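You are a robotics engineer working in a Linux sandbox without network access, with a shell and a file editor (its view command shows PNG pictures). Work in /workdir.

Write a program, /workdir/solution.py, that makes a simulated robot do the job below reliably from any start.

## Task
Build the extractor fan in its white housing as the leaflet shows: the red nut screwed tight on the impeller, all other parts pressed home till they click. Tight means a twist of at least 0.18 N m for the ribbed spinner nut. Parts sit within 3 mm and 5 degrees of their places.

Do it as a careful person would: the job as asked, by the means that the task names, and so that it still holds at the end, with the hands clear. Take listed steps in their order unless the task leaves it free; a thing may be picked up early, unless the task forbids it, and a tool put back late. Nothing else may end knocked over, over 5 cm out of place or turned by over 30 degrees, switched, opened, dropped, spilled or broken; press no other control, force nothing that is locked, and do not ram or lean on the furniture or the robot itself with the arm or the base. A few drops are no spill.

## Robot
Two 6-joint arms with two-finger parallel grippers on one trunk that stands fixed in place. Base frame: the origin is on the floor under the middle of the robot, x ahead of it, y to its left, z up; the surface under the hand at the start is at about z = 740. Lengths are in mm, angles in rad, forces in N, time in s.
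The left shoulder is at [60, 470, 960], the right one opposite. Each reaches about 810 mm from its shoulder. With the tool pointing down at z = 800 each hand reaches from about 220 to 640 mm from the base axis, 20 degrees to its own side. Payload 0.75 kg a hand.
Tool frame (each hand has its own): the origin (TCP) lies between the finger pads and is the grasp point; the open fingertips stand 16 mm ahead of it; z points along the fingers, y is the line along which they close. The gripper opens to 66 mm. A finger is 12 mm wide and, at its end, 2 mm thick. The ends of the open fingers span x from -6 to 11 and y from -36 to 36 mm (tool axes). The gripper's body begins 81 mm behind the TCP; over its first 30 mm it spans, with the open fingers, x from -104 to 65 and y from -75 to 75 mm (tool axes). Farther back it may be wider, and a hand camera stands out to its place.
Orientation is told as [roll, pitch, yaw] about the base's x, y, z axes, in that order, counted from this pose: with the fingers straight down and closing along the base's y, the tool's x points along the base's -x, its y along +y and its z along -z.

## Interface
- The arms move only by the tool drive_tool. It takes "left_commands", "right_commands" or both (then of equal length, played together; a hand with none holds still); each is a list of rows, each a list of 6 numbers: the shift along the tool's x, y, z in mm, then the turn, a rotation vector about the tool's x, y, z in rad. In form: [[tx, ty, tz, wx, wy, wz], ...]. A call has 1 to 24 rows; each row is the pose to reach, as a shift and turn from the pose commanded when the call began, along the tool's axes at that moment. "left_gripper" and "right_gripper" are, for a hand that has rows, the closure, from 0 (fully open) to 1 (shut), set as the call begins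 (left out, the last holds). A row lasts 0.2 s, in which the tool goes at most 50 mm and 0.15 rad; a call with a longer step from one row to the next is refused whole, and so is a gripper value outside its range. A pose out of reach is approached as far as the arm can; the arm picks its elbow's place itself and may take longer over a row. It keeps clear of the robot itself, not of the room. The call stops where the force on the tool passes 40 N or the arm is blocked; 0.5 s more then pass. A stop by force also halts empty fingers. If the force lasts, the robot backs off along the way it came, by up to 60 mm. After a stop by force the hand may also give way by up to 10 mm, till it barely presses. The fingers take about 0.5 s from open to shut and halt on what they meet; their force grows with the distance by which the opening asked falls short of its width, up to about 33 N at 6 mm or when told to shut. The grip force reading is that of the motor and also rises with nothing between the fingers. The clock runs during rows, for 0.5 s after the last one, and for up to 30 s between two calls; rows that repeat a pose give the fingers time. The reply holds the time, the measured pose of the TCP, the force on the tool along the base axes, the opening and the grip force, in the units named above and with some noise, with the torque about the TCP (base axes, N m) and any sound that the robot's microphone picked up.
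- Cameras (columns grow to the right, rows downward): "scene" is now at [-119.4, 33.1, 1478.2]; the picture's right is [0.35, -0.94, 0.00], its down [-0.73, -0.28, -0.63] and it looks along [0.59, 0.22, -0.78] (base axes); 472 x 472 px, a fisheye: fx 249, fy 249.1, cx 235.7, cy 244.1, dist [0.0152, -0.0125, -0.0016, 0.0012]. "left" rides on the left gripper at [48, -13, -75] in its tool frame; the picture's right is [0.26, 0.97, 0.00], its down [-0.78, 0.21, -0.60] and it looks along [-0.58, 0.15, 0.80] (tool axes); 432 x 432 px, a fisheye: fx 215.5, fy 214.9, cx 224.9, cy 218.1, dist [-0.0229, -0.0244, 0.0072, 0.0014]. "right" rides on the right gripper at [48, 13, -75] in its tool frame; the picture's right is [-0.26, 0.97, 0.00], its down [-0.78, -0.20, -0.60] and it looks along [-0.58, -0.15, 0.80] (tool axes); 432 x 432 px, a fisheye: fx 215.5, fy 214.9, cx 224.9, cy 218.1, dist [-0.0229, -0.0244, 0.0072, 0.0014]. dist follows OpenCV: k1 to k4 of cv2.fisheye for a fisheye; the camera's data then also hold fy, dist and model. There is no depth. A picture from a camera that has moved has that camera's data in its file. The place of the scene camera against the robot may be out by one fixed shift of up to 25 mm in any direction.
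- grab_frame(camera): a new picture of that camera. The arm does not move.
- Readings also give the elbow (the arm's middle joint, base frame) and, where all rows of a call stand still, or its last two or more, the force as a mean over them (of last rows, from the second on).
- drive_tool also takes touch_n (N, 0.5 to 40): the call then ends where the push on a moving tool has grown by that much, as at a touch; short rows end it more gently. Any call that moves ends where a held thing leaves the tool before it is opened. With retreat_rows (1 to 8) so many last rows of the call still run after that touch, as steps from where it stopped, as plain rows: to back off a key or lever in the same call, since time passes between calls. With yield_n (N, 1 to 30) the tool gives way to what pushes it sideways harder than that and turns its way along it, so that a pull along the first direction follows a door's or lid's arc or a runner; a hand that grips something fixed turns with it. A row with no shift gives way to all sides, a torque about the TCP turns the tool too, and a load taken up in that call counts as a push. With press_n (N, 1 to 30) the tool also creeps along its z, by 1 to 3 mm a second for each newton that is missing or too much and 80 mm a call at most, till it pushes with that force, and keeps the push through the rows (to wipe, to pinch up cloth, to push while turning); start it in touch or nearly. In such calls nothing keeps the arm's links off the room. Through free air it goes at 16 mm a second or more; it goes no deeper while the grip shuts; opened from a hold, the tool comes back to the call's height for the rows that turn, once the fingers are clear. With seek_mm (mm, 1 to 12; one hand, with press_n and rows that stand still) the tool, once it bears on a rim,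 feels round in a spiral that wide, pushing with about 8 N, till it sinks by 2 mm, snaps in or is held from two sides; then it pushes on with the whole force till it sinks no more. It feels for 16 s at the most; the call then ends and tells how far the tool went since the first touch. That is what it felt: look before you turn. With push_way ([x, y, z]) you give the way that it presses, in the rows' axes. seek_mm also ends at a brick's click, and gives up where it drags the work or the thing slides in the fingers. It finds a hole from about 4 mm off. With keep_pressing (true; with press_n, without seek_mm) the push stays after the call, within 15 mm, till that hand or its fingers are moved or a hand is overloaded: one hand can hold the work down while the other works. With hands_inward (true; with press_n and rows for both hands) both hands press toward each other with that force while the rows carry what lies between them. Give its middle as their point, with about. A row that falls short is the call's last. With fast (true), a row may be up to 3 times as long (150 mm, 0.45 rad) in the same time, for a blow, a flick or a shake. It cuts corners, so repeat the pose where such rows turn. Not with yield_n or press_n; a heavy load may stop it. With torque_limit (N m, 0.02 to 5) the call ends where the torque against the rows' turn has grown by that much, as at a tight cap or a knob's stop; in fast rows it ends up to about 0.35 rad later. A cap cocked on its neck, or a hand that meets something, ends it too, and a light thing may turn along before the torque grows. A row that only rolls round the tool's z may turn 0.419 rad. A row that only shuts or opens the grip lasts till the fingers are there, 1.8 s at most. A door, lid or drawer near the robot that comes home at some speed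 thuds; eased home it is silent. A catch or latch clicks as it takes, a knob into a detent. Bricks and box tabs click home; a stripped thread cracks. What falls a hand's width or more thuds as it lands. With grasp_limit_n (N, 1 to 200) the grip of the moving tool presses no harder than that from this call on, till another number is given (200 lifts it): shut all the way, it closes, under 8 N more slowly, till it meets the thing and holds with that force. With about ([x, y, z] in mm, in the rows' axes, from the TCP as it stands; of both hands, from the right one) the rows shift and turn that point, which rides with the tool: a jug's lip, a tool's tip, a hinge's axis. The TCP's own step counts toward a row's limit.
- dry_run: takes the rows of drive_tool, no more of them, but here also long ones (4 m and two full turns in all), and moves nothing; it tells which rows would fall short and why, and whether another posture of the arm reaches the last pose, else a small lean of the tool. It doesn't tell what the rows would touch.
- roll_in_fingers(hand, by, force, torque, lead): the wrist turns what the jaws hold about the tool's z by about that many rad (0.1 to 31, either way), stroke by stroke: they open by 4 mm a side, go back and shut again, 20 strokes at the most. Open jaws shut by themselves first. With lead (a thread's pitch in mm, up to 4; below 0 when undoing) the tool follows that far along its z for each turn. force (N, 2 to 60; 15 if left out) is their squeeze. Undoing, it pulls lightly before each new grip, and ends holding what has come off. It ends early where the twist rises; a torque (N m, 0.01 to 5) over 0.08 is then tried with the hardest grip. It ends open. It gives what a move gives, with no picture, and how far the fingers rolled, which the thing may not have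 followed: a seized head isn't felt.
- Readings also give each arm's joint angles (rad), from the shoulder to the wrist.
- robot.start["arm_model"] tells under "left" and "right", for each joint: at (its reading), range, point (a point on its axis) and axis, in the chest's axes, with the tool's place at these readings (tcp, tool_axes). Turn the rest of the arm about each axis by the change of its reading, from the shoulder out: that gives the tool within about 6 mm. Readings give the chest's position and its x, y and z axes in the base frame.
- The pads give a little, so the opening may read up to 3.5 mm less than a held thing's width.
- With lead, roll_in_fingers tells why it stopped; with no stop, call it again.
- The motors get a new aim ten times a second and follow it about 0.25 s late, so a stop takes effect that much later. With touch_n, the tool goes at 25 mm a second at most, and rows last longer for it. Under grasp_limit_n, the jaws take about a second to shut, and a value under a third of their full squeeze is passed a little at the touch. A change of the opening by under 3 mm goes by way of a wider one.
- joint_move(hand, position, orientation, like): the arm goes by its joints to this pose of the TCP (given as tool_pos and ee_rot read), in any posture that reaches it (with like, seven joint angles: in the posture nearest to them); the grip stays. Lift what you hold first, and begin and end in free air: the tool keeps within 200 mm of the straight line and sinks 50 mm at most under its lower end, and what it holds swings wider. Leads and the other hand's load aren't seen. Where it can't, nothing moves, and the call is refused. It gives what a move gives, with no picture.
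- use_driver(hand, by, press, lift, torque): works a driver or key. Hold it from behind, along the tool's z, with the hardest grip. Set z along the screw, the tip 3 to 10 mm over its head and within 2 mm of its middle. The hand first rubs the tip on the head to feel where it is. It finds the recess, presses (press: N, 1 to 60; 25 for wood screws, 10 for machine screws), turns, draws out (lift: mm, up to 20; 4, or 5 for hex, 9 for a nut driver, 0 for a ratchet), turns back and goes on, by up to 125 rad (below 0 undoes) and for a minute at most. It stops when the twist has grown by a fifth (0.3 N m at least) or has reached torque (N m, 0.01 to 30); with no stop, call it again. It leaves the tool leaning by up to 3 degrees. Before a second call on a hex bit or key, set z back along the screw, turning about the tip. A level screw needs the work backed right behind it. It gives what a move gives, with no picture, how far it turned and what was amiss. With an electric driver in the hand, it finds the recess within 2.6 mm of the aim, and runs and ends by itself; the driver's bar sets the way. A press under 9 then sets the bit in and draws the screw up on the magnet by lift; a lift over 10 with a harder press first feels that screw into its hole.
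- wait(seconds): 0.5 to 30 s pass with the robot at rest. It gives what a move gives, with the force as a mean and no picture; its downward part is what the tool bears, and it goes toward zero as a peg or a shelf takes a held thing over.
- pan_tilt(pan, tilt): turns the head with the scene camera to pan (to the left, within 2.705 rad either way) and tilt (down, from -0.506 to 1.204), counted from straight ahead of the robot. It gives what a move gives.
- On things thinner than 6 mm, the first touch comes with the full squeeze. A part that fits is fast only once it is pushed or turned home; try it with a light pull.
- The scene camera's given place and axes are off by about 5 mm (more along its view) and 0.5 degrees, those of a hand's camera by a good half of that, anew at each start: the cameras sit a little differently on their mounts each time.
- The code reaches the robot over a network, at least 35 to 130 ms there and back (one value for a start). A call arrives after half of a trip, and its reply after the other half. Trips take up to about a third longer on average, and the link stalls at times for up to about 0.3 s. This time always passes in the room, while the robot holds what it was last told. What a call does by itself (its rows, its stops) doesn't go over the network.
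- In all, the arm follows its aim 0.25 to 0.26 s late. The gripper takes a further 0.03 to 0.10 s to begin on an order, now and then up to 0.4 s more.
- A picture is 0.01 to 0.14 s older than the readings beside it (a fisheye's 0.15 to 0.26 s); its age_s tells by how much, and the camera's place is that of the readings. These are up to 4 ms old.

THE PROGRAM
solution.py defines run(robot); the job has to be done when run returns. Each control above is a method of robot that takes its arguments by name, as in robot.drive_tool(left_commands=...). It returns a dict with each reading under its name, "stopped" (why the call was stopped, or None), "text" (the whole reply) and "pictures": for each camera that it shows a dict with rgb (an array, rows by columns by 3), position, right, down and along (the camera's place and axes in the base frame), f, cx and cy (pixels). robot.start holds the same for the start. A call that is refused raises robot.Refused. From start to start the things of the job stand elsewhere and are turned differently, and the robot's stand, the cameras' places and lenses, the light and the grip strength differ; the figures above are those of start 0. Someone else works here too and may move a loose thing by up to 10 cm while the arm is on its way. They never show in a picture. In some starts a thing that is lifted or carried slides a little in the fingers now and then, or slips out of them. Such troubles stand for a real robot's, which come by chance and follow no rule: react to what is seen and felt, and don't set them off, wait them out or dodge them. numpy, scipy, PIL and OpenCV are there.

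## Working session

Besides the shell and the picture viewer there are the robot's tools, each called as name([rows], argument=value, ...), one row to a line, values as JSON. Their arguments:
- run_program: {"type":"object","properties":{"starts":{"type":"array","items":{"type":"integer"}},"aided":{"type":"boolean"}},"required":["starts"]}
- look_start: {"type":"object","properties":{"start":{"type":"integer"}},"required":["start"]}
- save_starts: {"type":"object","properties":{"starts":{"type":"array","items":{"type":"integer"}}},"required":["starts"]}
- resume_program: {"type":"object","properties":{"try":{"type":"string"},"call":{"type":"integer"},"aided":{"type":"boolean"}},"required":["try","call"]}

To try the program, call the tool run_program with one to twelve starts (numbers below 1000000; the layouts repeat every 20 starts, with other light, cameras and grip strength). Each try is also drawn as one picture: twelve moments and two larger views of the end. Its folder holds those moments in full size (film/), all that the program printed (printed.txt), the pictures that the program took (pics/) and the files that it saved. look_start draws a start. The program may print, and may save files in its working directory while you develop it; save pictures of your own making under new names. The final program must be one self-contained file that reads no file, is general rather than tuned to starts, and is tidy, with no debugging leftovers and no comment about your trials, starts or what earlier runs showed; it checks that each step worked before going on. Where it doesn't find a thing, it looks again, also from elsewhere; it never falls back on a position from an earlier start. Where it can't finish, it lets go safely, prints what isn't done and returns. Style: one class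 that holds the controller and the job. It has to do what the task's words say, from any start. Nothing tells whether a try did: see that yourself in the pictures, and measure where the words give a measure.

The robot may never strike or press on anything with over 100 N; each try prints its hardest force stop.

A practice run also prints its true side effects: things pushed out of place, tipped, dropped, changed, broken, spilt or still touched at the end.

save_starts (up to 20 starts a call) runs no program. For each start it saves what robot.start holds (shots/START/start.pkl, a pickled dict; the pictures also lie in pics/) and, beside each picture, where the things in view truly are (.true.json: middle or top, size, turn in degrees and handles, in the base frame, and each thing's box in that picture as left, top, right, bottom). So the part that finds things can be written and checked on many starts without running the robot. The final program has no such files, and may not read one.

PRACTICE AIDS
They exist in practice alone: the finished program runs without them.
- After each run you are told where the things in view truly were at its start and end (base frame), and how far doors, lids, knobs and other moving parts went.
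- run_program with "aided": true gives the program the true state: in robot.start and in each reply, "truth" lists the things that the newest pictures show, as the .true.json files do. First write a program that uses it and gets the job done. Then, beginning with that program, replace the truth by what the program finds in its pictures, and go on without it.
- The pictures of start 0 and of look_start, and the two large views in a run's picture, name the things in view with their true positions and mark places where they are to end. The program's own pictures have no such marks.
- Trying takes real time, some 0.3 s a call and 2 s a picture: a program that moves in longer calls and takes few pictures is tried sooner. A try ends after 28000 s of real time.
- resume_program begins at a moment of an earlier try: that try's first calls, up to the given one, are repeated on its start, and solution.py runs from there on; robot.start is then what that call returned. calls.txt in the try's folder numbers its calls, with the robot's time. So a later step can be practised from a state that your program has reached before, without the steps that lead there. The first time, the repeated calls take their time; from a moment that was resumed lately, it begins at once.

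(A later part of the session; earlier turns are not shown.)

```bash
cd /workdir && cat src/c_models.py src/d_control.py
```

```text
# ---------------------------------------------------------------- the things

TABLE = 740.
PLATE = 65.                                                          # top of the housing above the table
ANY, BRIGHT, DARK = np.zeros(3), np.full(3, 1 / 3), np.full(3, -1 / 3)
WHITE_ON_BLUE, DARK_ON_WHITE, WARM = np.array([1, 0, -.3]), np.array([0, 0, -1.]), np.array([.8, 0, -.8])
RED, GREEN = np.array([.8, -.4, -.4]), np.array([-.5, 1, -.5])
NOTCHES = np.arange(-2, 3) * 28.                                     # where the slats stand in their stand
SLOTS = np.arange(2, -3, -1) * 19.                                   # and where in the cover
DIP = 2.5                                                            # degrees by which a slat's far end leads
FIRMLY = 7.5                                                         # the push that takes a part down after its click
STROKE = .25                                                         # the nut's way down the shaft in one stroke
SLATS = tuple(f'{order} slat' for order in ('first', 'second', 'third', 'fourth', 'fifth'))


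def finger_bodies(width):
    shape = ((-90, -26, 24, 0, 28), (-45, -30, 30, 0, 27), (16.5, -3, 10, 0, 2.5))
    return [solid(*[(z, rectangle((x1 - x0) / 2, (y1 - y0) / 2, ((x0 + x1) / 2, side * (width + y0 + y1) / 2)))
                    for z, x0, x1, y0, y1 in shape]) for side in (1, -1)]


HAND_BODIES = [prism(rectangle(28, 76), -135, -78), prism(rectangle(22, 38, (44, 0)), -100, -71),
               prism(rectangle(40, 36, (-65, 0)), -135, -81), prism(rectangle(32, 40), -240, -135)]


def skin(bodies, spacing=10.):
    """Points along the edges of some bodies."""
    return np.unique(np.concatenate([np.linspace(start, end, int(norm(end - start) / spacing) + 2)
                                     for body in bodies for start, end in zip(body.start, body.end)]).round(1), axis=0)


@lru_cache(None)
def hand_skin(width):
    return np.concatenate([skin(finger_bodies(width), 5.), skin(HAND_BODIES)])


def distance(body, T, points):
    """The least distance from points to a convex body at pose T; a little short beside its edges."""
    local = apply(inverse(T), points)
    low, high = body.corners.min(0), body.corners.max(0)
    boxed = np.maximum(low - local, local - high).max(1)
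    near = boxed < max(boxed.min(), 0) + 25
    return np.maximum((local[near] @ body.normal.T - body.offset).max(1), boxed[near]).min()


def clearance(points, obstacles):
    """How far points stay from the obstacles and the table, to which they may come a little nearer."""
    return min([points[:, 2].min() - TABLE + 6] + [distance(body, T, points) for body, T in obstacles])


def ring(radius, height, corners=10):
    return np.c_[circle(radius, corners=corners), np.full(corners, height)]


def grid(xs, ys, height):
    return np.array([[x, y, height] for x in xs for y in ys], float)


def frame(half_x, half_y, height):
    """Corners and middles of the sides of a level rectangle."""
    return np.delete(grid((-half_x, 0, half_x), (-half_y, 0, half_y), height), 4, 0)


def turns(count, period):
    return [pose(rot_z(period * k / count)) for k in range(count)]


def plain_model(body, colour, marks, period, knobs=(), knob_colour=ANY):
    """A convex part of one colour, with `knobs` on it; `period` is the turn after which it looks the same, 0 if round."""
    def edges(eye):
        return [(*silhouette(body, eye), colour)] + [(*silhouette(knob, eye), knob_colour) for knob in knobs]
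    return Record(edges=edges, bodies=[body, *knobs], hull=body, marks=marks, period=period,
                  starts=turns(12, period) if period else [np.eye(4)])


def block(half_x, half_y, height):
    """A box with a bevel round its foot."""
    outline = rectangle(half_x, half_y)
    return solid((0, rectangle(half_x - 1.4, half_y - 1.4)), (1.4, outline), (height, outline))


def housing_model():
    sockets = [prism(circle(12.2, (0, 72.2)), 0, 6.7), prism(rectangle(23.45, 11.4, (0, -72.2)), 0, 6.7),
               prism(rectangle(12.3, 17.35, (-72.1, 0)), 0, 6.9)]
    plate = prism(rectangle(93.1, 93.1), -2.8, 0)

    def edges(eye):
        return ([(*silhouette(socket, eye), DARK_ON_WHITE) for socket in sockets]
                + [(*silhouette(plate, eye), WHITE_ON_BLUE), (*loop(circle(50.4, corners=72), 0), DARK)])
    posts = [prism(rectangle(8, 8, centre), 0, 13) for centre in rectangle(82, 82)]
    return Record(edges=edges, bodies=sockets, hull=prism(rectangle(93.1, 93.1), -PLATE, 0), posts=posts)


def motor_model():
    can = turned_body((0, 21), (29, 21), (30, 20))
    boss = turned_body((30, 9), (36.3, 9), (37, 8.3))
    shaft = turned_body((37, 4), (71, 4), (72, 3))

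    def edges(eye):
        band = [(*loop(circle(21.1), height)[:2], np.tile([0, 0, way], (32, 1)), DARK_ON_WHITE)
                for height, way in ((14.9, -1), (22.7, 1))]
        return band + [(*silhouette(can, eye), ANY), (*silhouette(boss, eye), DARK), (*silhouette(shaft, eye), ANY)]
    return Record(edges=edges, bodies=[can, boss, shaft], hull=turned_body((0, 21), (30, 21), (72, 4)), period=0,
                  starts=[np.eye(4)],
                  marks=[('grey', ring(15, 30)), ('dark', ring(7, 34)), ('table', ring(38, 20))])


def impeller_model():
    hub, neck = turned_body((0, 18), (15.5, 18)), turned_body((15.5, 13.6), (25.3, 13.6), (26, 12.9))
    strip = rectangle(14.7, .5, (32.8, 0))
    blades = [solid(*[(height, strip @ rot_z(angle + lag)[:2, :2].T) for height, lag in ((2.8, -.63), (15.6, 0))])
              for angle in np.arange(7) * 2 * np.pi / 7]

    def edges(eye):
        return ([(*silhouette(body, eye), ANY) for body in blades + [neck]]
                + [(*loop(circle(17.8), 15.3), ANY), (*loop(circle(4.3), 26), DARK)])
    return Record(edges=edges, bodies=blades + [hub, neck], hull=turned_body((0, 48), (16, 48), (26, 14)),
                  period=2 * np.pi / 7, starts=turns(4, 2 * np.pi / 7),
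                  marks=[('grey', ring(10, 26)), ('grey', ring(32, 9, 16)), ('table', ring(58, 8))])


def cover_model():
    shell = prism(rectangle(93.1, 93.1), 0, 42)
    teeth = [prism(rectangle(6.5, 3.8, (x, y)), 28, 42) for x in SLOTS[1:] + 9.5 for y in (-60.5, 60.5)]

    def edges(eye):
        start, end, outward = loop(rectangle(56.7, 56.8), 42)
        near = ((start - eye) * outward).sum(1) < 0
        gaps = [loop(rectangle(3, 3.3, (x, y)), 42) for x in SLOTS for y in (-60.5, 60.5)]
        return [(*silhouette(shell, eye), WHITE_ON_BLUE), (start[near], end[near], -outward[near], BRIGHT),
                (*(np.concatenate([gap[k][::2] for gap in gaps]) for k in range(3)), DARK)]
    return Record(edges=edges, bodies=[], hull=shell, period=np.pi, teeth=teeth, starts=turns(2, np.pi),
                  marks=[('white', np.r_[frame(66, 70, 42), frame(84, 84, 42)]), ('table', frame(116, 116, 30)),
                         ('table', frame(20, 20, 42))])


def end_edges(slat, eye):
    """The short edges in the outline of a slat that lies along y."""
    outline = silhouette(slat, eye)
    return (*(column[abs(outline[0] - outline[1])[:, 1] < 2] for column in outline), ANY)


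def slat_model():
    body = solid(*[(height, rectangle(2.5 - bevel, 63.5 - bevel)) for height, bevel in ((0, 1), (1, 0), (19, 0), (20, 1))])

    def edges(eye):
        brim = np.array([[[2.5 * np.sign(eye[0]), y, 19]] for y in (-63, 63)])
        return [(*silhouette(body, eye), ANY), (*brim, np.array([[0, 0, -1.]]), BRIGHT)] + [end_edges(body, eye)] * 2
    return Record(edges=edges, bodies=[body], hull=prism(rectangle(2.5, 63.5), 0, 20), period=np.pi)


@lru_cache(None)
def stand_model(notches):
    """The stand with slats in the given notches."""
    base = prism(rectangle(70, 50), 0, 10)
    cuts = np.r_[-70, (NOTCHES[:, None] + [-3.3, 3.3]).ravel(), 70].reshape(-1, 2)
    blocks = [prism(rectangle((end - start) / 2, 5, ((start + end) / 2, y)), 10, 17)
              for start, end in cuts for y in (-45, 45)]
    slats = [prism(rectangle(2.5, 63.5, (NOTCHES[k], 0)), 10, 29.5) for k in notches]

    def edges(eye):
        return ([(*silhouette(base, eye), WARM)] + [(*silhouette(block, eye), ANY) for block in blocks]
                + [(*loop(rectangle(2.4, 63.4, (NOTCHES[k], 0)), 29.5), BRIGHT) for k in notches]
                + [end_edges(slat, eye) for slat in slats] * 2)
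    return Record(edges=edges, bodies=slats + blocks, hull=prism(rectangle(70, 64), 0, 30), period=np.pi,
                  starts=[shift(x) for x in (0, -28, -14, 14, 28)],
                  marks=[('warm', grid((-66, -42, -14, 14, 42, 66), (-42, 0, 42), 12)),
                         ('table', np.r_[grid((-84, 84), (-40, 0, 40), 12), grid((-42, -14, 14, 42), (-66, 66), 12)])])


HOUSING = housing_model()
MODELS = {
    'motor': motor_model(),
    'impeller': impeller_model(),
    'nut': plain_model(turned_body((0, 11.8), (1.1, 12.9), (10.4, 12.9), (15.8, 7.9)), RED,
                       [('red', ring(8, 11)), ('table', ring(26, 9))], 0),
    'capacitor': plain_model(turned_body((0, 9), (23.7, 9), (25, 8)), WARM,
                             [('warm', np.r_[ring(4, 4, 4), ring(4, 11, 4)]), ('table', ring(24, 13))], 0),
    'timer': plain_model(block(20, 8, 23), GREEN,
                         [('green', grid((-16, -9, 9, 16), (-4, 4), 20)), ('table', frame(32, 20, 15))], np.pi,
                         [prism(circle(4.45, corners=16), 23, 25.2)], -GREEN),
    'switch': plain_model(block(8.9, 14, 22), DARK,
                          [('dark', grid((-5, 5), (-10, 0, 10), 12)), ('table', frame(21, 26, 12))], np.pi,
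                          [prism(circle(2.45, (0, y), 12), 22, 24) for y in (-8, 8)], WARM),
    'cover': cover_model(),
    'stand': stand_model((0, 1, 2, 3, 4)),
    **dict.fromkeys(SLATS, slat_model())}


def convincing(name, found, strictness=1.):
    """Whether a fit shows a thing. Grey blades have faint edges; long straight edges also match when far out."""
    needed = {'impeller': .25, 'cover': .46, 'stand': .44, **dict.fromkeys(SLATS, .38)}.get(name, .33)
    return found.share > needed * strictness and found.count > 10


def job(hand, across, corner, leans, seat, hover, rim, limit, button):
    """How a part is handled.

    It is `across` wide between the jaws, which take it at one of `leans` with the fingers' lowest corner at `corner`
    (ahead, left, above its foot). It is measured `hover` above its `seat` on the housing, first meets that `rim` above
    it, is pushed with up to `limit` N while held, and after that is pressed at its `button`.
    """
    return Record(hand=hand, across=across, corner=np.array(corner, float), leans=leans, seat=seat, hover=hover,
                  rim=rim, limit=limit, button=button, play=16 if across > 6 else 7)


JOBS = {
    'motor': job('left', 8, (3, 0, 48), (42, 46), (0, 0, -55), 62, 13, 13, (0, 0, 72)),
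    'impeller': job('left', 27.2, (3, 0, 18), (42, 46), (0, 0, -17), 50, 35, 5, None),
    'nut': job('right', 26, (4, 0, 2.5), (46, 50), (0, 0, 9), 22, 8, 0, None),
    'capacitor': job('left', 18, (3, 0, 12), (42, 35, 48, 54), (0, 72.2, 0), 20, 7, 13, (0, 0, 25)),
    'timer': job('right', 16, (3, 0, 12), (42, 35, 46, 30, 50, 25, 54, 58, 62), (0, -72.2, 0), 20, 7, 13, (-10, 0, 23)),
    'switch': job('right', 28, (2, 0, 11.5), (42, 35, 46, 30, 50, 25, 54, 58, 62), (-72.1, 0, 0), 20, 7, 13, (0, 0, 22)),
    'cover': job('right', 36.4, (3, -74.9, 30), (40, 35, 45, 30, 25, 50, 55), (0, 0, 0), 30, 13, 8, (0, -74.9, 42)),
    **{name: job('left', 5, (0, 0, 10), (62, 58, 52, 46, 38, 30, 22), (x, 0, 29), 26, 13, 4, (0, 0, 20))
       for name, x in zip(SLATS, SLOTS)}}

class Setback(Exception):
    """A step went wrong in a way that a fresh attempt may mend."""


class FanBuilder:
    """Calibrates and drives the two soft arms, finds the parts and puts the fan together."""

    def __init__(self, robot):
        self.robot = robot
        self.catches = 0
        self.setbacks = 0
        self.cracked = False
        self.arms = {hand: Record(offset=np.zeros(6), mount=MOUNT[hand], trim=np.zeros((2, 6)), q=None, aim=None,
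                                  part=None, held=None, gripped=0., unsure=True, surveys=0) for hand in HANDS}
        self.housing = shift(575, 0, TABLE + PLATE)
        self.sightings = []
        self.places = {}
        self.stock = (0, 1, 2, 3, 4)
        self.seated = []
        self.done = []
        self.take_reading(robot.start)
        for arm in self.arms.values():
            arm.aim = arm.q.copy()

    # ------------------------------------------------------------ readings and true poses

    def call(self, control, **arguments):
        """Uses one of the robot's controls, and notes where the arms are and how many catches were heard to take."""
        reply = getattr(self.robot, control)(**arguments)
        for line in reply['text'].splitlines():
            if line.startswith('heard'):
                self.catches += len(re.findall('snap|click', line)) - line.count('pop')
                self.cracked |= 'crack' in line
        if control != 'grab_frame':
            self.take_reading(reply)
        return reply

    def take_reading(self, reply):
        """Works out the joint angles from the tool's pose and the coarser joint readings together."""
        self.reply = reply
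        for hand, arm in self.arms.items():
            axes = Rotation.from_euler('xyz', reply[hand + '_ee_rot']).as_matrix() @ DOWN
            coarse = np.delete(reply[hand + '_joint angles'], 2) * [-SIDE[hand], 1, 1, -SIDE[hand], 1, -SIDE[hand]]
            q = solve(hand, pose(axes, reply[hand + '_tool_pos']), coarse)
            firmness = jacobian(hand, q) * np.repeat([.01, .5], 3)[:, None]
            arm.q = q + np.linalg.solve(firmness.T @ firmness + np.eye(6), coarse - q)
            arm.width = reply[hand + '_grip_width']

    def true_angles(self, hand, q, offset=None):
        return q + (self.arms[hand].offset if offset is None else offset) + SAG * weight_torque(hand, q)

    def tool(self, hand):
        """Where the tool truly is."""
        return forward(hand, self.true_angles(hand, self.arms[hand].q))

    def motor_angles(self, hand, T, near=None):
        """The readings at which the tool truly has pose T, or comes nearest to it with the elbow still bent."""
        true = solve(hand, T, near)
        q = true - self.arms[hand].offset - SAG * weight_torque(hand, true)
        return q if q[2] > .41 else solve(hand, forward(hand, q), q, spare=3.5)

    def reachable(self, hand, T, bend=.25, elbow=.45):
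        """Whether a pose lies well within the joints' ranges, with elbow and wrist far enough from straight."""
        q, spare = self.motor_angles(hand, T), np.array([.07, .015, .07, .07, .07, .07])
        return bool((q > LOWEST + spare).all() and (q < HIGHEST - spare).all()
                    and q[2] > elbow and q[4] > bend and abs(q[3]) < 2.4)

    def obstacles(self, ignore=()):
        """The convex bodies on the table, each with its pose."""
        found = [(MODELS[name].hull, T) for name, T in self.places.items() if name not in ignore]
        if 'housing' not in ignore:
            found += [(body, self.housing) for body in [HOUSING.hull] + HOUSING.posts + HOUSING.bodies]
        return found

    def hand_bodies(self, hand):
        tool = self.tool(hand)
        return [(body, tool) for body in finger_bodies(self.arms[hand].width) + HAND_BODIES]

    def hand_and_load(self, hand):
        arm = self.arms[hand]
        return self.hand_bodies(hand) + ([(MODELS[arm.part].hull, self.tool(hand) @ arm.held)] if arm.part else [])

    def room(self, T, width, obstacles):
        """How far a hand at pose T stays from the table and from the obstacles."""
        return clearance(apply(T, hand_skin(round(width))), obstacles)

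    # ------------------------------------------------------------ moving

    def send(self, hand, aims, width=None, **options):
        """Plays a list of joint aims, one a row, splitting steps that are too long. Tells whether all were played."""
        arm = self.arms[hand]
        path, waiting = [arm.aim], [np.clip(aim, LOWEST, HIGHEST) for aim in aims[::-1]]
        while waiting:
            step = to_twist(inverse(forward(hand, path[-1])) @ forward(hand, waiting[-1]))
            if norm(step[:3]) > 47 or norm(step[3:]) > .14:
                waiting.append((path[-1] + waiting[-1]) / 2)
            else:
                path.append(waiting.pop())
        if width is not None:
            options[hand + '_gripper'] = float(np.clip(1 - width / OPENING, 0, 1))
        for first in range(1, len(path), 24):
            back, part = inverse(forward(hand, arm.aim)), path[first:first + 24]
            options[hand + '_commands'] = [to_twist(back @ forward(hand, aim)).tolist() for aim in part]
            stopped = self.call('drive_tool', **options)['stopped']
            arm.aim = arm.q + slack(hand, arm.q)[0] if stopped else part[-1]
            arm.unsure |= bool(stopped)
            if arm.part and width is None and arm.width < arm.gripped / 2:
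                name, arm.part = arm.part, None
                self.places[name] = pose(None, [*(self.tool(hand) @ arm.held)[:2, 3], TABLE])
                raise Setback(f'the {name} slipped out of the fingers')
            if stopped:
                return False
        return True

    def aim_exactly(self, hand, aim):
        """Gives the joints an aim close by in absolute terms; rows only add to the last one, and stray a little."""
        arm, T = self.arms[hand], forward(hand, np.clip(aim, LOWEST, HIGHEST))
        try:
            reply = self.call('joint_move', hand=hand, position=T[:3, 3].tolist(), like=self.reply[hand + '_joint angles'],
                              orientation=Rotation.from_matrix(T[:3, :3] @ DOWN).as_euler('xyz').tolist())
        except self.robot.Refused as reason:
            self.note('refused', reason)
            return self.send(hand, [aim] * 2)
        arm.unsure = bool(reply['stopped'])
        arm.aim = arm.q + slack(hand, arm.q)[0] if arm.unsure else np.clip(aim, LOWEST, HIGHEST)
        return not arm.unsure

    def follow(self, hand, path, width=None, force=None, rest=1, exact=False, **options):
        """Takes the joints along a path, leading each by what its friction needs.

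        With `force` the hand also bears down by so many N on what it touches; `exact` is for one step in free air.
        """
        arm = self.arms[hand]
        start, last, aims = arm.q, arm.q, []
        for q in path:
            way = np.sign(q - last) * (abs(q - last) > 2e-4)
            middle, half = slack(hand, q)
            aims.append(q + middle + arm.trim[0] + way * (half + arm.trim[1]))
            if force:
                aims[-1] -= 1e-3 * force * jacobian(hand, q)[2] / STIFFNESS
            last = np.where(way != 0, q, last)
        done = self.aim_exactly(hand, aims[-1]) if exact else self.send(hand, aims + aims[-1:] * rest, width, **options)
        if done and force is None:
            miss = np.clip(last - arm.q, -.01, .01) * abs(way) + .003 * way * (abs(arm.q - start) < 3e-4)
            gain = .12 * (1 if exact else ramp(arm.q[2], .6, 1.))
            arm.trim = np.clip(arm.trim + gain * miss * [np.ones(6), way], -.008, .008)
        return done

    def move(self, hand, goal, speed=20., **options):
        """Straight to a true pose, at `speed` mm a row."""
        start, q = self.tool(hand), self.arms[hand].q
        gap = to_twist(inverse(start) @ goal)
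        rows = int(max(norm(gap[:3]) / speed, norm(gap[3:]) / (speed * .004))) + 1
        path = []
        for k in range(rows):
            q = self.motor_angles(hand, between(start, goal, (k + 1) / rows), q)
            path.append(q)
        return self.follow(hand, path, **options)

    def correction(self, hand, goal, point, within):
        """How far `point` (tool frame) is from where the goal has it, and a change of few joints that mends it."""
        now = self.tool(hand)
        miss = np.r_[apply(goal, point) - apply(now, point), to_twist(goal @ inverse(now))[3:]] / within
        slope = jacobian(hand, self.arms[hand].q)
        slope[:3] += np.cross(slope[3:].T, now[:3, :3] @ point).T
        slope /= within[:, None]
        free = np.ones(6, bool)
        for _ in range(6):
            change = np.zeros(6)
            change[free] = np.linalg.solve(slope[:, free].T @ slope[:, free] + 300 * np.eye(free.sum()),
                                           slope[:, free].T @ miss)
            effect = np.where(free, abs(change) * norm(slope.T), np.inf)
            if effect.min() > .5 or free.sum() == 1:
                break
            free[effect.argmin()] = False
        return miss, change * free

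    def settle(self, hand, goal, across=.6, along=1.5, turn=.012, point=TIP, tries=8):
        """Creeps till `point` (tool frame) is where the goal has it, within so much across and along the vertical.

        Gives the miss that is left, as a multiple of those bounds.
        """
        within = np.array([across, across, along, turn, turn, turn])
        for left in range(tries, -1, -1):
            miss, change = self.correction(hand, goal, point, within)
            if abs(miss).max() < 1 or not left or not self.follow(hand, [self.arms[hand].q + change], exact=True):
                break
        self.note('settled', hand, tries - left, miss * within * [1, 1, 1, 57, 57, 57])
        return abs(miss).max()

    def way(self, hand, start, goal, speed):
        """A path by the joints between two true poses, never lower than the straight way."""
        first, last = self.motor_angles(hand, start, self.arms[hand].q), self.motor_angles(hand, goal)
        gap = to_twist(inverse(start) @ goal)
        rows = int(max(norm(gap[:3]) / speed, max(norm(gap[3:]), abs(last - first).max()) / (speed * .0035))) + 1
        path = []
        for part in np.linspace(0, 1, rows + 1):
            q = first + (last - first) * part
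            T = forward(hand, self.true_angles(hand, q))
            sunk = start[2, 3] + (goal[2, 3] - start[2, 3]) * part - T[2, 3]
            path.append(self.motor_angles(hand, shift(z=sunk) @ T, q) if sunk > .5 else q)
        return path

    def go(self, hand, goal, width=None, speed=35., first=True):
        """Up, across and down to a true pose, as low as keeps the hand and its load clear of everything.

        A hand that goes `first` has the other one, if that is empty, make way.
        """
        arm, other, start = self.arms[hand], OTHER[hand], self.tool(hand)
        points = hand_skin(round(max(arm.width, width or 0)))
        if arm.part:
            points = np.r_[points, apply(arm.held, skin([MODELS[arm.part].hull]))]
        first = first and not self.arms[other].part
        obstacles = self.obstacles() + ([] if first else self.hand_and_load(other))
        options = []
        for level in max(start[2, 3], goal[2, 3]) + np.r_[-abs((goal - start)[2, 3]):160:15]:
            ends = [shift(z=max(level - T[2, 3], 0)) @ T for T in (start, goal)]
            path = [forward(hand, self.true_angles(hand, q)) for q in self.way(hand, *ends, 25.)]
            options.append((min(clearance(apply(T, points), obstacles) for T in path), ends, path))
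            if options[-1][0] > (19 if arm.part else 14):
                break
        room, ends, path = max(options, key=lambda option: option[0] - .02 * option[1][0][2, 3])
        if first and any(distance(body, at, apply(T, points)) < 16 for body, at in self.hand_bodies(other)
                         for T in path + [goal, shift(z=-20) @ goal]):
            self.rest(other)
        self.note('go', hand, room, ends[1][2, 3] - goal[2, 3], goal)
        free = ends[0][2, 3] == start[2, 3] or self.move(hand, ends[0], rest=0)
        free = free and self.follow(hand, self.way(hand, self.tool(hand), ends[1], speed), width)
        if free and arm.unsure:
            self.aim_exactly(hand, arm.aim)
        if not (free and (ends[1][2, 3] == goal[2, 3] or self.move(hand, goal))):
            raise Setback(f'the {hand} arm was stopped on its way')

    def lift(self, hand, height, speed=20.):
        return self.move(hand, shift(z=height) @ self.tool(hand), speed)

    def rest(self, hand):
        """Takes a hand out of the way, to its own side."""
        goal = pose(leaning(-20 * SIDE[hand], 10), [400, 330 * SIDE[hand], 980])
        if norm((goal - self.tool(hand))[:3, 3]) > 20:
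            self.go(hand, goal, None if self.arms[hand].part else OPENING, first=False)

    def set_jaws(self, hand, width, rows=3, **options):
        return self.send(hand, [self.arms[hand].aim] * rows, width, **options)

    def bear(self, hand, force=0., **options):
        """Stays in place and bears down with `force`; with none, all load is off the hand."""
        return self.follow(hand, [self.arms[hand].q], force=force, **options)
```

```bash
cd /workdir && cat src/e_seeing.py src/f_handling.py
```

```text
    # ------------------------------------------------------------ seeing and calibrating

    def look(self, hand):
        """A picture from a hand at rest, with the camera's true pose and both hands as things that hide others."""
        arm = self.arms[hand]
        self.call('wait', seconds=.5)
        picture = make_picture(self.call('grab_frame', camera=hand)['pictures'][hand])
        picture.hand, picture.q = hand, arm.q.copy()
        picture.pose = self.tool(hand) @ arm.mount
        picture.blockers = [(body, T, 1.5) for body, T in self.hand_bodies(hand)[:2] + self.hand_bodies(OTHER[hand])]
        self.note('picture', picture)
        return picture

    def viewpoint(self, hand, target, distance, axes, below=0.):
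        """The tool pose with these axes whose camera sees `target` from that far, `below` degrees under its axis."""
        camera = pose(axes) @ self.arms[hand].mount
        sight = rotation(np.radians(below) * axes[:, 1]) @ camera[:3, 2]
        return pose(axes, target - distance * sight - camera[:3, 3])

    def drawn_in(self, hand, goal):
        """A pose, shifted toward the shoulder as far as the arm needs it."""
        poses = [shift(*way * unit(SHOULDER[hand] - goal[:3, 3])[:2]) @ goal for way in range(0, 200, 5)]
        return next((T for T in poses if self.reachable(hand, T)), goal)

    def sight_housing(self, picture, rough):
        """Fits the housing in a picture and keeps the camera's pose against it for the calibration."""
        T, loose = self.housing, np.array([30, 30, 30, .2, .2, .2])
        if rough:
            edges, pixels = slide_into_place(picture, HOUSING, T, 44, (-.1, -.05, 0, .05, .1), (.92, 1, 1.08))
            if pixels is None:
                return False
            T = pose_from_pixels(picture, edges.points, pixels, T, np.array([3, 3, 3, .006, .006, .006]))
        found = fit([picture], HOUSING, T, loose, (10, 7, 5, 3, 2, 2) if rough else (6, 4, 2.5, 2))
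        self.note('housing', picture.hand, found.share, found.count)
        if found.share < .45 or found.count < 80:
            return False
        noise = np.linalg.inv(found.information + np.diag(loose ** -2)) + np.diag([.2] * 3 + [.001] * 3) ** 2
        self.sightings.append(Record(hand=picture.hand, q=picture.q, seen=inverse(picture.pose) @ found.pose,
                                     whiten=np.linalg.cholesky(np.linalg.inv(noise)).T))
        return True

    def calibrate(self):
        """Fits joint offsets, camera mounts and the housing's pose to all sightings."""
        spread = np.r_[30, 30, 4, .05, np.tile([.03, .02, .04, .08, .08, .08, 2, 2, 2, .006, .006, .006], 2)]
        sagged = [self.true_angles(s.hand, s.q, 0.) for s in self.sightings]

        def unpack(x):
            housing = pose(rot_z(x[3]), x[:3] + [575, 0, TABLE + PLATE])
            return housing, {hand: (x[at:at + 6], MOUNT[hand] @ from_twist(x[at + 6:at + 12]))
                             for hand, at in zip(HANDS, (4, 16))}

        def errors(x):
            housing, arms = unpack(x)
            return np.array([s.whiten @ to_twist(inverse(forward(s.hand, q + arms[s.hand][0]) @ arms[s.hand][1] @ s.seen)
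                                                 @ housing) for s, q in zip(self.sightings, sagged)])

        x, trust = np.zeros(len(spread)), np.ones(len(self.sightings))
        for turn in range(6):
            error = errors(x)
            slope = np.stack([(errors(x + nudge) - error) * 1e3 for nudge in np.diag(spread) * 1e-3], -1)
            if turn > 1:
                trust = 1 / np.sqrt(1 + norm(error) ** 2 / 25)
            slope = (slope * trust[:, None, None]).reshape(-1, len(x))
            pull = slope.T @ (error * trust[:, None]).ravel() + x / spread
            x = x - spread * np.linalg.solve(slope.T @ slope + np.eye(len(x)), pull)
        self.housing, arms = unpack(x)
        for hand, arm in self.arms.items():
            arm.offset, arm.mount = arms[hand]
        self.note('calibrated', x[:4], np.degrees(x[4:10]), x[10:13], np.degrees(x[16:22]), x[22:25], norm(error))

    def learn_arms(self):
        """Looks at the housing from many sides with each hand, and calibrates on that."""
        views = ((40, 20, 0, 300), (5, 15, 10, 260), (40, 25, 0, 190), (75, 20, -10, 230), (40, 5, -25, 220),
                 (10, 30, 0, 170), (45, 35, 20, 210), (70, 10, 15, 190), (35, 10, 0, 170))
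        for hand in HANDS:
            self.aim_exactly(hand, self.arms[hand].aim)
            self.rest(hand)
        for hand in HANDS:
            side = SIDE[hand]
            for number, (heading, lean, sway, distance) in enumerate(views):
                goal = self.viewpoint(hand, self.housing[:3, 3], distance, leaning(-side * heading, lean, side * sway))
                goal[2, 3] = max(goal[2, 3], TABLE + PLATE + 70)
                self.follow(hand, self.way(hand, self.tool(hand), self.drawn_in(hand, goal), 35.))
                if self.sight_housing(self.look(hand), rough=number < 5):
                    self.calibrate()
            self.rest(hand)
            if sum(sighting.hand == hand for sighting in self.sightings) < 5:
                raise Setback(f'the {hand} camera did not find the housing')

    # ------------------------------------------------------------ finding things

    def model(self, name):
        return stand_model(self.stock) if name == 'stand' else MODELS[name]

    def hiders(self, ignore=()):
        """What may hide a part from a camera."""
        return [(body, T, 1.) for name, T in self.places.items() if name not in ignore
                for body in MODELS[name].bodies or [MODELS[name].hull]]

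    def spot(self, pictures, name, places):
        """Searches these places on the table for a thing; notes where it stands, if the pictures leave no doubt."""
        model = self.model(name)
        for picture in pictures:
            if picture.classes is None:
                picture.blockers = picture.blockers + [(HOUSING.hull, self.housing, 3.)]
                picture.classes = colour_classes(picture, TABLE)
        for T in self.places.values():
            places = places[norm(places[:, :2] - T[:2, 3]) > 25]
        yaws = np.arange(-6, 6) * np.pi / 12 if model.period == np.pi else [0]
        for score, T in search(pictures, model, places, yaws):
            fits = [self.refine(pictures, name, T @ start, (8, 6, 4, 2.5, 1.5), rise=1.) for start in model.starts]
            found = max(fits, key=lambda option: option.count * option.share)
            self.note('spot', name, score, found.share, found.count, found.pose)
            if (score > .6 and convincing(name, found) or score > .12
                    and any(convincing(name, self.refine([picture], name, found.pose)) for picture in pictures)):
                self.places[name] = found.pose
                return True
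        return False

    def refine(self, pictures, name, T, reaches=(5, 3, 2, 1.5), rise=2.):
        """Fits a part that stands on the table."""
        model = self.model(name)
        spread = np.array([6, 6, rise, 1e-6, 1e-6, .3 if model.period else 1e-6])
        prior = pose(T[:3, :3], np.r_[T[:2, 3], TABLE])
        return fit(pictures, model, T, spread, reaches, self.hiders([name]), prior)

    def survey(self, hand, names):
        """Looks over one side of the table from above, each time from other places."""
        side, pictures = SIDE[hand], []
        inward, turn = ((0, 0), (120, -15), (60, 15))[self.arms[hand].surveys % 3]
        self.arms[hand].surveys += 1
        for y, z, heading, lean in ((375, 980, 10, -10), (225, 980, 10, -10), (300, 1020, 40, 10), (375, 1020, 70, 10)):
            goal = pose(leaning(-side * (heading + turn), lean), [500 - inward, side * (y - inward), z])
            self.go(hand, self.drawn_in(hand, goal), OPENING)
            pictures.append(self.look(hand))
        for name in names:
            self.spot(pictures, name, grid(np.arange(240, 880, 4.), np.arange(-100, 580, 4.) * side, TABLE))

    def look_around(self, name):
        """Looks from above for a thing about where it was last seen. Tells whether it was found."""
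        place, pictures = self.places.pop(name)[:3, 3], []
        hand = min(HANDS, key=lambda option: norm(place - SHOULDER[option]) + 1e3 * bool(self.arms[option].part))
        around = np.arange(-135, 136, 3.)
        for turn in (-15, 20):
            axes = leaning(bearing(hand, place) + turn, 5)
            self.go(hand, self.drawn_in(hand, self.viewpoint(hand, place, 300 if name == 'cover' else 240, axes, 16)),
                    OPENING)
            pictures.append(self.look(hand))
        return self.spot(pictures, name, grid(place[0] + around, place[1] + around, TABLE))

    def locate(self, name):
        """Finds a loose thing: near where it was, or else anywhere on the table."""
        if name in self.places and self.look_around(name):
            return
        for hand in HANDS[::1 if name in ('motor', 'impeller', 'stand') else -1]:
            self.survey(hand, [name])
            if name in self.places:
                return
        raise Setback(f'the {name} was not found')

    def align(self, picture, blockers):
        """Corrects a picture's camera pose by what it shows of the housing, or of the cover on it."""
        model = MODELS['cover'] if 'cover' in self.seated else HOUSING
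        found = fit([picture], model, self.housing, np.array([1, 1, 1, .004, .004, .004]), (5, 3, 2, 1.5), blockers)
        self.note('align', picture.hand, found.share, found.count, to_twist(inverse(self.housing) @ found.pose) * [1, 1, 1, 57, 57, 57])
        if found.count > 40:
            picture.pose = self.housing @ inverse(found.pose) @ picture.pose

    def watch(self, hand, target, busy):
        """Brings a hand to where its camera sees `target`, clear of the other hand at the poses `busy`."""
        worker = self.arms[OTHER[hand]]
        others = [(body, T) for T in busy for body in finger_bodies(OPENING) + HAND_BODIES] + self.obstacles()
        others += [(MODELS[worker.part].hull, T @ worker.held) for T in busy if worker.part]
        views = product((170, 200, 230, 270), np.roll((60, 75, 45, 90, 30), -2 * self.setbacks), (37, 45, 30, 20))
        for distance, heading, lean in views:
            goal = self.viewpoint(hand, target, distance, leaning(-SIDE[hand] * heading, lean), 12)
            if self.reachable(hand, goal) and self.room(goal, OPENING, others) > 22:
                self.note('watch', hand, distance, heading, lean)
                self.go(hand, goal, OPENING, first=False)
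                return self.bear(hand)
        self.rest(hand)

    def measure(self, name, T, cameras, spread, others=()):
        """Fits a part near pose T, or one of the `others`, in new pictures, as seen against the housing; or None."""
        model = MODELS[name]
        pictures = [self.look(camera) for camera in cameras]
        hiders = self.hiders([name, 'cover'])
        for picture in pictures:
            self.align(picture, [(model.hull, T, 2.)] + hiders)
        if 'cover' in self.seated:
            hiders += [(tooth, self.housing, 0.) for tooth in MODELS['cover'].teeth]
        spread = np.array(spread) * [1, 1, 1, 1, 1, model.period > 0]
        fits = [fit(pictures, model, guess, spread, (8, 5, 3, 2, 1.5), hiders) for guess in (T, *others)]
        found = max(fits, key=lambda option: option.count * option.share * (1.2 if option is fits[0] else 1))
        self.note('measure', name, found.share, found.count, to_twist(inverse(T) @ found.pose) * [1, 1, 1, 57, 57, 57],
                  inverse(self.housing) @ found.pose, [int(f.count * f.share) for f in fits])
        return found.pose if convincing(name, found, .8 if name == 'cover' else 1) else None

    def measure_held(self, hand, cameras=HANDS):
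        """Finds how a part sits in the fingers, in which it may have slid or turned."""
        arm = self.arms[hand]
        self.bear(hand)
        tool = self.tool(hand)
        slat = arm.part in SLATS
        slides = [shift(z=z) @ tool @ pose(rot_y(angle), TIP - rot_y(angle) @ TIP) @ arm.held @ shift(y=y)
                  for z, angle, y in product((0, -5, 5)[:2 + slat], (0, -.11, .11), (0, -9, 9) if slat else (0,))][1:]
        spread = [1, 4, 3, .06, .003, .006] if slat else [4, 4, 4, .06, .06, .06]
        found = self.measure(arm.part, tool @ arm.held, cameras, spread, slides)
        if found is not None:
            arm.held = inverse(self.tool(hand)) @ found
        return found is not None

    # ------------------------------------------------------------ picking up and putting down

    def plan_grip(self, hand, name, fitting):
        """The best grip on a part where it stands, and with `fitting` one that serves at its seat too; or None."""
        job, place = JOBS[name], self.places[name]
        obstacles, toward = self.obstacles([name]), bearing(hand, place[:3, 3])
        square = MODELS[name].period == np.pi
        sides, leans = [(0, job.across)], job.leans
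        if not fitting:
            leans += tuple(lean for lean in (35, 50, 28, 56, 20, 62) if lean not in leans)
            sides += [(90, np.ptp(MODELS[name].hull.corners[:, 0]))] * (name in ('timer', 'switch'))
        if square:
            headings = [(toward + wrap(np.degrees(yaw_of(place)) + side - toward, 180) + turn, side, across, abs(turn))
                        for side, across in sides for turn in range(-27, 28, 3) if abs(turn) < 7 or not fitting]
        else:
            headings = [(toward + turn, 0, job.across, abs(turn) / 25) for turn in range(-90, 91, 10)]
        options = []
        for (heading, side, across, cost), (rank, lean), spare in product(headings, enumerate(leans), (34, 18)):
            facing = pose(rot_z(np.radians(heading)), place[:3, 3])
            goal = pose(leaning(heading, lean), apply(facing, job.corner) - leaning(heading, lean) @ TIP)
            if self.reachable(hand, goal):
                grip = Record(goal=goal, across=across, width=min(across + spare, OPENING),
                              held=inverse(goal) @ (facing @ pose(rot_z(np.radians(side))) if square else place))
                room = self.room(goal, grip.width, obstacles)
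                if room > 0:
                    options.append((cost + side / 4 + rank - spare / 10 - 4 * min(room, 9), grip))
        return next((grip for _, grip in sorted(options, key=lambda option: option[0])
                     if not fitting or self.seat_for(hand, name, grip.held) is not None), None)

    def pose_for(self, hand, name, held, place, ignore=()):
        """A held part's pose at a place, turned so that the arm reaches it best and has room there; or None."""
        heading = heading_of(pose(held[:3, :3].T))
        askew = heading * (MODELS[name].period == np.pi)
        for turn in sorted(range(72, -73, -12), key=lambda option: abs(wrap(option - askew, 180))):
            T = pose(rot_z(np.radians(bearing(hand, place) + turn - heading)), place)
            if self.suits(hand, name, T @ inverse(held), ignore):
                return T

    def suits(self, hand, name, tool, ignore=()):
        """Whether the hand reaches this pose easily and can let go of the part there."""
        obstacles = self.obstacles([name, 'motor', 'impeller', *ignore])
        return (self.reachable(hand, tool, bend=.3) and self.reachable(hand, shift(z=30) @ tool)
                and self.room(tool, min(JOBS[name].across + JOBS[name].play, OPENING), obstacles) > 1)

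    def seat_for(self, hand, name, held):
        """A held part's pose in the fan, or None if the hand can't put it there with this grip."""
        seat = self.housing @ shift(*JOBS[name].seat)
        if MODELS[name].period != np.pi:
            return self.pose_for(hand, name, held, seat[:3, 3], ['housing'] * (JOBS[name].seat[2] < 0))
        if self.suits(hand, name, seat @ inverse(held)):
            return seat

    def close_in(self, hand, name, goal, width, heights):
        """Takes the hand down by stages to a grip on a loose thing, with an eye on that.

        Gives the grip as corrected on the way, or None if the thing is not where it was thought to be or the hand
        did not get there.
        """
        planned, pictures = self.places[name], []
        self.go(hand, shift(z=heights[0]) @ goal, OPENING)
        for height in heights[1:]:
            pictures.append(self.look(hand))
            found = self.refine(pictures, name, self.places[name], (8, 5, 3, 2, 1.5)[len(pictures) > 1:]).pose
            newest = self.refine(pictures[-1:], name, found)
            self.note('near', name, newest.share, newest.count, norm((newest.pose - found)[:3, 3]), found)
            shaded = name == 'stand' and len(pictures) > 1
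            if not convincing(name, newest, .5 if shaded else 1) or norm((newest.pose - found)[:3, 3]) > 4:
                self.lift(hand, 70 - height)
                return self.locate(name)
            self.places[name] = found
            change = found @ inverse(planned) if MODELS[name].period == np.pi else shift(*(found - planned)[:3, 3])
            if norm((change @ goal - goal)[:3, 3]) > 12 or abs(yaw_of(change)) > .1:
                self.lift(hand, 70 - height)
                return None
            if height:
                self.move(hand, shift(z=height) @ change @ goal, width=width)
        if self.settle(hand, change @ goal, across=1., along=1., turn=.017) < 3:
            return change @ goal
        self.lift(hand, 70)

    def pick(self, name, hand, fitting):
        """Grips a part where it stands. Tells whether it is in the fingers."""
        arm, grip = self.arms[hand], self.plan_grip(hand, name, fitting)
        goal = self.close_in(hand, name, grip.goal, grip.width, (70, 30, 6, 0))
        if goal is None:
            return False
        self.bear(hand, width=grip.across + 10, rest=0)
        self.set_jaws(hand, 0, 3, grasp_limit_n=200)
        self.note('gripped', name, arm.width)
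        if not -5 < arm.width - grip.across < (1 if fitting else 14):
            self.set_jaws(hand, grip.width)
            self.lift(hand, 60)
            self.locate(name)
            return False
        place = self.places.pop(name)
        arm.part, arm.gripped = name, arm.width
        arm.held = inverse(self.tool(hand)) @ (goal @ grip.held if MODELS[name].period == np.pi else place)
        arm.held[1, 3] = grip.held[1, 3]
        return True

    def taker(self, name):
        """The hand that can take a part where it stands, and whether with a grip that serves at its seat; or None."""
        hand = JOBS[name].hand
        return next(((helper, fitting) for helper, fitting in ((hand, True), (hand, False), (OTHER[hand], False))
                     if name in self.places and self.plan_grip(helper, name, fitting)), None)

    def make_room(self, name):
        """Sets aside a loose part that keeps the hands from this one."""
        for other in [part for part in JOBS if part in self.places and part not in self.seated + [name]]:
            place = self.places.pop(other)
            helps = self.taker(name)
            self.places[other] = place
            taker = helps and self.taker(other)
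            if taker and self.pick(other, *taker):
                return self.put_down(taker[0])

    def fetch(self, name):
        """Takes a part in the hand that fits it, by way of a handier place if need be. Gives its seat."""
        arm = self.arms[JOBS[name].hand]
        for _ in range(8):
            seat = self.seat_for(JOBS[name].hand, name, arm.held) if arm.part == name else None
            if seat is not None:
                return seat
            for hand in HANDS:
                if self.arms[hand].part:
                    self.put_down(hand)
            if not self.taker(name):
                self.locate(name)
            taker = self.taker(name)
            if not taker:
                self.make_room(name)
            elif self.pick(name, *taker) and not taker[1]:
                self.put_down(taker[0])
        raise Setback(f'the {name} could not be picked up')

    def release(self, hand):
        """Lets go of the held part where it is, and lifts the hand off it.

        A tipped slat is wedged in its slots and would pry the cover up if the hand's weight came off it first.
        """
        arm = self.arms[hand]
        self.bear(hand, 2.5 * (arm.part in SLATS))
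        name, arm.part = arm.part, None
        self.places[name] = self.tool(hand) @ arm.held
        self.set_jaws(hand, min(arm.gripped + JOBS[name].play, OPENING))
        self.lift(hand, 35)

    def put_down(self, hand):
        """Stands the held part on a free spot that both hands reach."""
        arm = self.arms[hand]
        size = norm(MODELS[arm.part].hull.corners[:, :2]).max()
        spots = grid((350, 380, 410), np.array([0, 40, -40, 80, -80, 140, 280]) * SIDE[hand], TABLE)
        places = (self.pose_for(hand, arm.part, arm.held, spot) for spot in spots
                  if min(distance(body, T, spot[None] + [0, 0, 10]) for body, T in self.obstacles()) > size + 40)
        place = next((place for place in places if place is not None), None)
        if place is None:
            raise Setback(f'there is no room to put the {arm.part} down')
        self.go(hand, shift(z=25) @ place @ inverse(arm.held), speed=25)
        self.approach(hand, place, 5, within=2.)
        self.lower(hand, place, -4, 2., step=2.)
        name = arm.part
        self.release(hand)
        self.places[name] = place

    # ------------------------------------------------------------ putting in

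    def offset(self, hand, seat):
        """How far the held part is shifted and turned from its seat."""
        return to_twist(inverse(seat) @ self.tool(hand) @ self.arms[hand].held)

    def step_to(self, hand, part, force=None):
        """One short move that takes the held part to a pose, bearing down with `force` if that is given."""
        arm = self.arms[hand]
        return self.follow(hand, [self.motor_angles(hand, part @ inverse(arm.held), arm.q)], force=force)

    def approach(self, hand, seat, height, within=.7, turn=.012):
        """Brings the held part down, or up, to `height` above its seat, and lines it up there."""
        arm = self.arms[hand]
        if self.offset(hand, seat)[2] > height + 9:
            self.move(hand, shift(z=height + 6) @ seat @ inverse(arm.held), speed=10)
        self.step_to(hand, shift(z=height + .4 * max(self.offset(hand, seat)[2] - height, 0)) @ seat)
        if self.settle(hand, shift(z=height) @ seat @ inverse(arm.held), within, turn=turn, point=arm.held[:3, 3]) > 5:
            self.lift(hand, 20, 6)
            raise Setback(f'the {hand} hand did not line up')

    def lower(self, hand, seat, until, limit, force=0., step=3., enough=0.):
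        """Lowers the held part toward its seat till it is at height `until` or bears `limit` N.

        With `enough`, it goes on after a click till it bears that much, and under load it does not steer sideways.
        """
        height, catches = self.offset(hand, seat)[2], self.catches
        for _ in range(40):
            if self.catches > catches:
                limit = min(limit, enough)
            if height < until or (self.catches > catches and not enough):
                break
            aside = self.offset(hand, seat)[:2] * bool(enough and force > 4)
            moved = self.step_to(hand, shift(z=height - (step if force < 6 else 1)) @ seat @ shift(*aside), force)
            before, height = height, self.offset(hand, seat)[2]
            self.note('lower', force, self.offset(hand, seat) * [1, 1, 1, 57, 57, 57], self.arms[hand].width)
            if not moved:
                break
            if before - height < .3 * step:
                if force >= limit:
                    break
                force = min(force + max(2.5, force / 4), limit)
            elif before - height > .8 * step:
                force = max(force - 2.5, 0)
        return height

    def swung(self, hand, T, way):
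        """Pose T after the arm's waist has swung it so many mm to the left."""
        return turned(T, rot_z(way / norm((T[:3, 3] - SHOULDER[hand])[:2])), SHOULDER[hand])

    def sweep(self, hand, seat, start, until, pull=21):
        """Draws the held part, bearing lightly, from `start` mm beside its seat across it, till it sinks or has passed.

        Only the waist turns for this: it is the softest joint, so the part stays where its seat catches it.
        """
        catches, aside = self.catches, self.swung(hand, seat, np.sign(start))[:3, 3] - seat[:3, 3]
        for way in np.sign(start) * np.arange(0, -pull - 1, -3):
            place = (self.tool(hand) @ self.arms[hand].held - seat)[:3, 3]
            self.note('sweep', way, place)
            if place[2] < until or place @ aside < -3 or self.catches > catches:
                break
            self.step_to(hand, shift(z=place[2] - 2) @ self.swung(hand, seat, way), 2.5)

    def present(self, hand, seat):
        """Holds the part over its seat, where both cameras measure it."""
        arm = self.arms[hand]
        height = JOBS[arm.part].hover
        hover = shift(z=height) @ seat @ inverse(arm.held)
        self.go(hand, hover, speed=25)
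        self.watch(OTHER[hand], apply(seat, [0, 0, height]), [shift(z=z) @ hover for z in (-height, 0, 20, 40)])
        self.settle(hand, hover, across=2, along=3, turn=.03, tries=3)
        if not self.measure_held(hand):
            raise Setback(f'the {arm.part} was not seen in the fingers')

    def insert(self, hand, seat):
        """Feels the held part past the rim of its seat and pushes it home."""
        name = self.arms[hand].part
        job, outward = JOBS[name], unit((seat[:3, 3] - SHOULDER[hand]) * [1, 1, 0])
        entered = job.rim - 5
        for out, aside in ((0, 0), (0, 2), (1.3, 2), (-1.3, 2), (0, -2), (2.4, 2), (-2.4, 2)):
            aim, catches = shift(*out * outward) @ seat, self.catches
            self.approach(hand, self.swung(hand, aim, aside), job.rim + 3)
            self.lower(hand, self.swung(hand, aim, aside), entered, 2.5, step=2.5)
            if aside and self.catches <= catches:
                self.sweep(hand, aim, aside, entered)
            if self.catches <= catches:
                self.lower(hand, aim, entered, min(job.limit, 8), 2.5)
            if self.catches <= catches and self.offset(hand, seat)[2] < job.rim - 1:
                self.lower(hand, aim, -6, job.limit, 2.5)
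            if self.offset(hand, seat)[2] < (3.5 if name == 'impeller' else entered + (3 if self.catches > catches else 1)):
                return
        self.lift(hand, job.hover - self.offset(hand, seat)[2], 6)
        raise Setback(f'the {name} did not go into its seat')

    def press(self, name, limit, drag=0):
        """Presses on a seated part with the shut fingers, and draws it `drag` mm to the left meanwhile.

        A narrow top is pressed with the sloping side of the fingertips, which needs less exact an aim.
        """
        job = JOBS[name]
        hand, narrow = 'right' if name in SLATS else job.hand, job.across < 10
        point = apply(self.places[name], job.button)
        axes = leaning(bearing(hand, point), 55) if narrow else leaning(bearing(hand, point) + 20 * SIDE[hand], 42)
        point += narrow * (4 * unit(axes[:, 2] * [1, 1, 0]) - [0, 0, 1])
        goal, seat = pose(axes, point - axes @ TIP), pose(None, point)
        self.go(hand, shift(z=25) @ goal, 0)
        self.arms[hand].held = inverse(goal) @ seat
        self.approach(hand, seat, 11 if drag else 5, within=1.)
        self.lower(hand, seat, -6, limit, enough=FIRMLY)
        for way in steps(0, drag, 3) if drag else ():
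            self.step_to(hand, shift(y=way, z=self.offset(hand, seat)[2] - 1) @ seat, limit)
        self.bear(hand)
        self.lift(hand, 25)

    def press_hub(self, limit):
        """Presses the motor home by the impeller's hub, since a push on the nut does not work its catch."""
        hand, seat = JOBS['nut'].hand, shift(z=-1.5) @ self.housing
        axes = leaning(bearing(hand, seat[:3, 3]), 46)
        goal = pose(axes, seat[:3, 3] - axes @ TIP)
        self.go(hand, shift(z=45) @ goal, 40)
        self.arms[hand].held = inverse(goal) @ seat
        self.approach(hand, seat, 5, within=1.)
        self.bear(hand, 0., width=0, grasp_limit_n=2)
        self.lower(hand, seat, -6, limit, step=2.)
        self.bear(hand, width=40)
        self.lift(hand, 45)

    def press_home(self, name):
        """Presses a part, and any that may have come loose meanwhile, till all catches have been heard to take."""
        wanted = sum(part not in ('impeller', 'nut') for part in self.seated)
        if 'cover' in self.seated:
            suspects = [name] + ['cover'] * (name != 'cover') + [part for part in SLATS if part in self.done][::-1]
        else:
            suspects = [part for part in self.seated[::-1] if part not in ('impeller', 'nut')]
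        for limit, part in product((10., 16.), suspects):
            if self.catches < wanted and part == 'motor' and 'impeller' in self.seated:
                self.press_hub(limit)
            elif self.catches < wanted:
                self.press(part, limit)
        if self.catches < wanted:
            raise Setback(f'the {name} did not click home')
        self.catches = wanted
```

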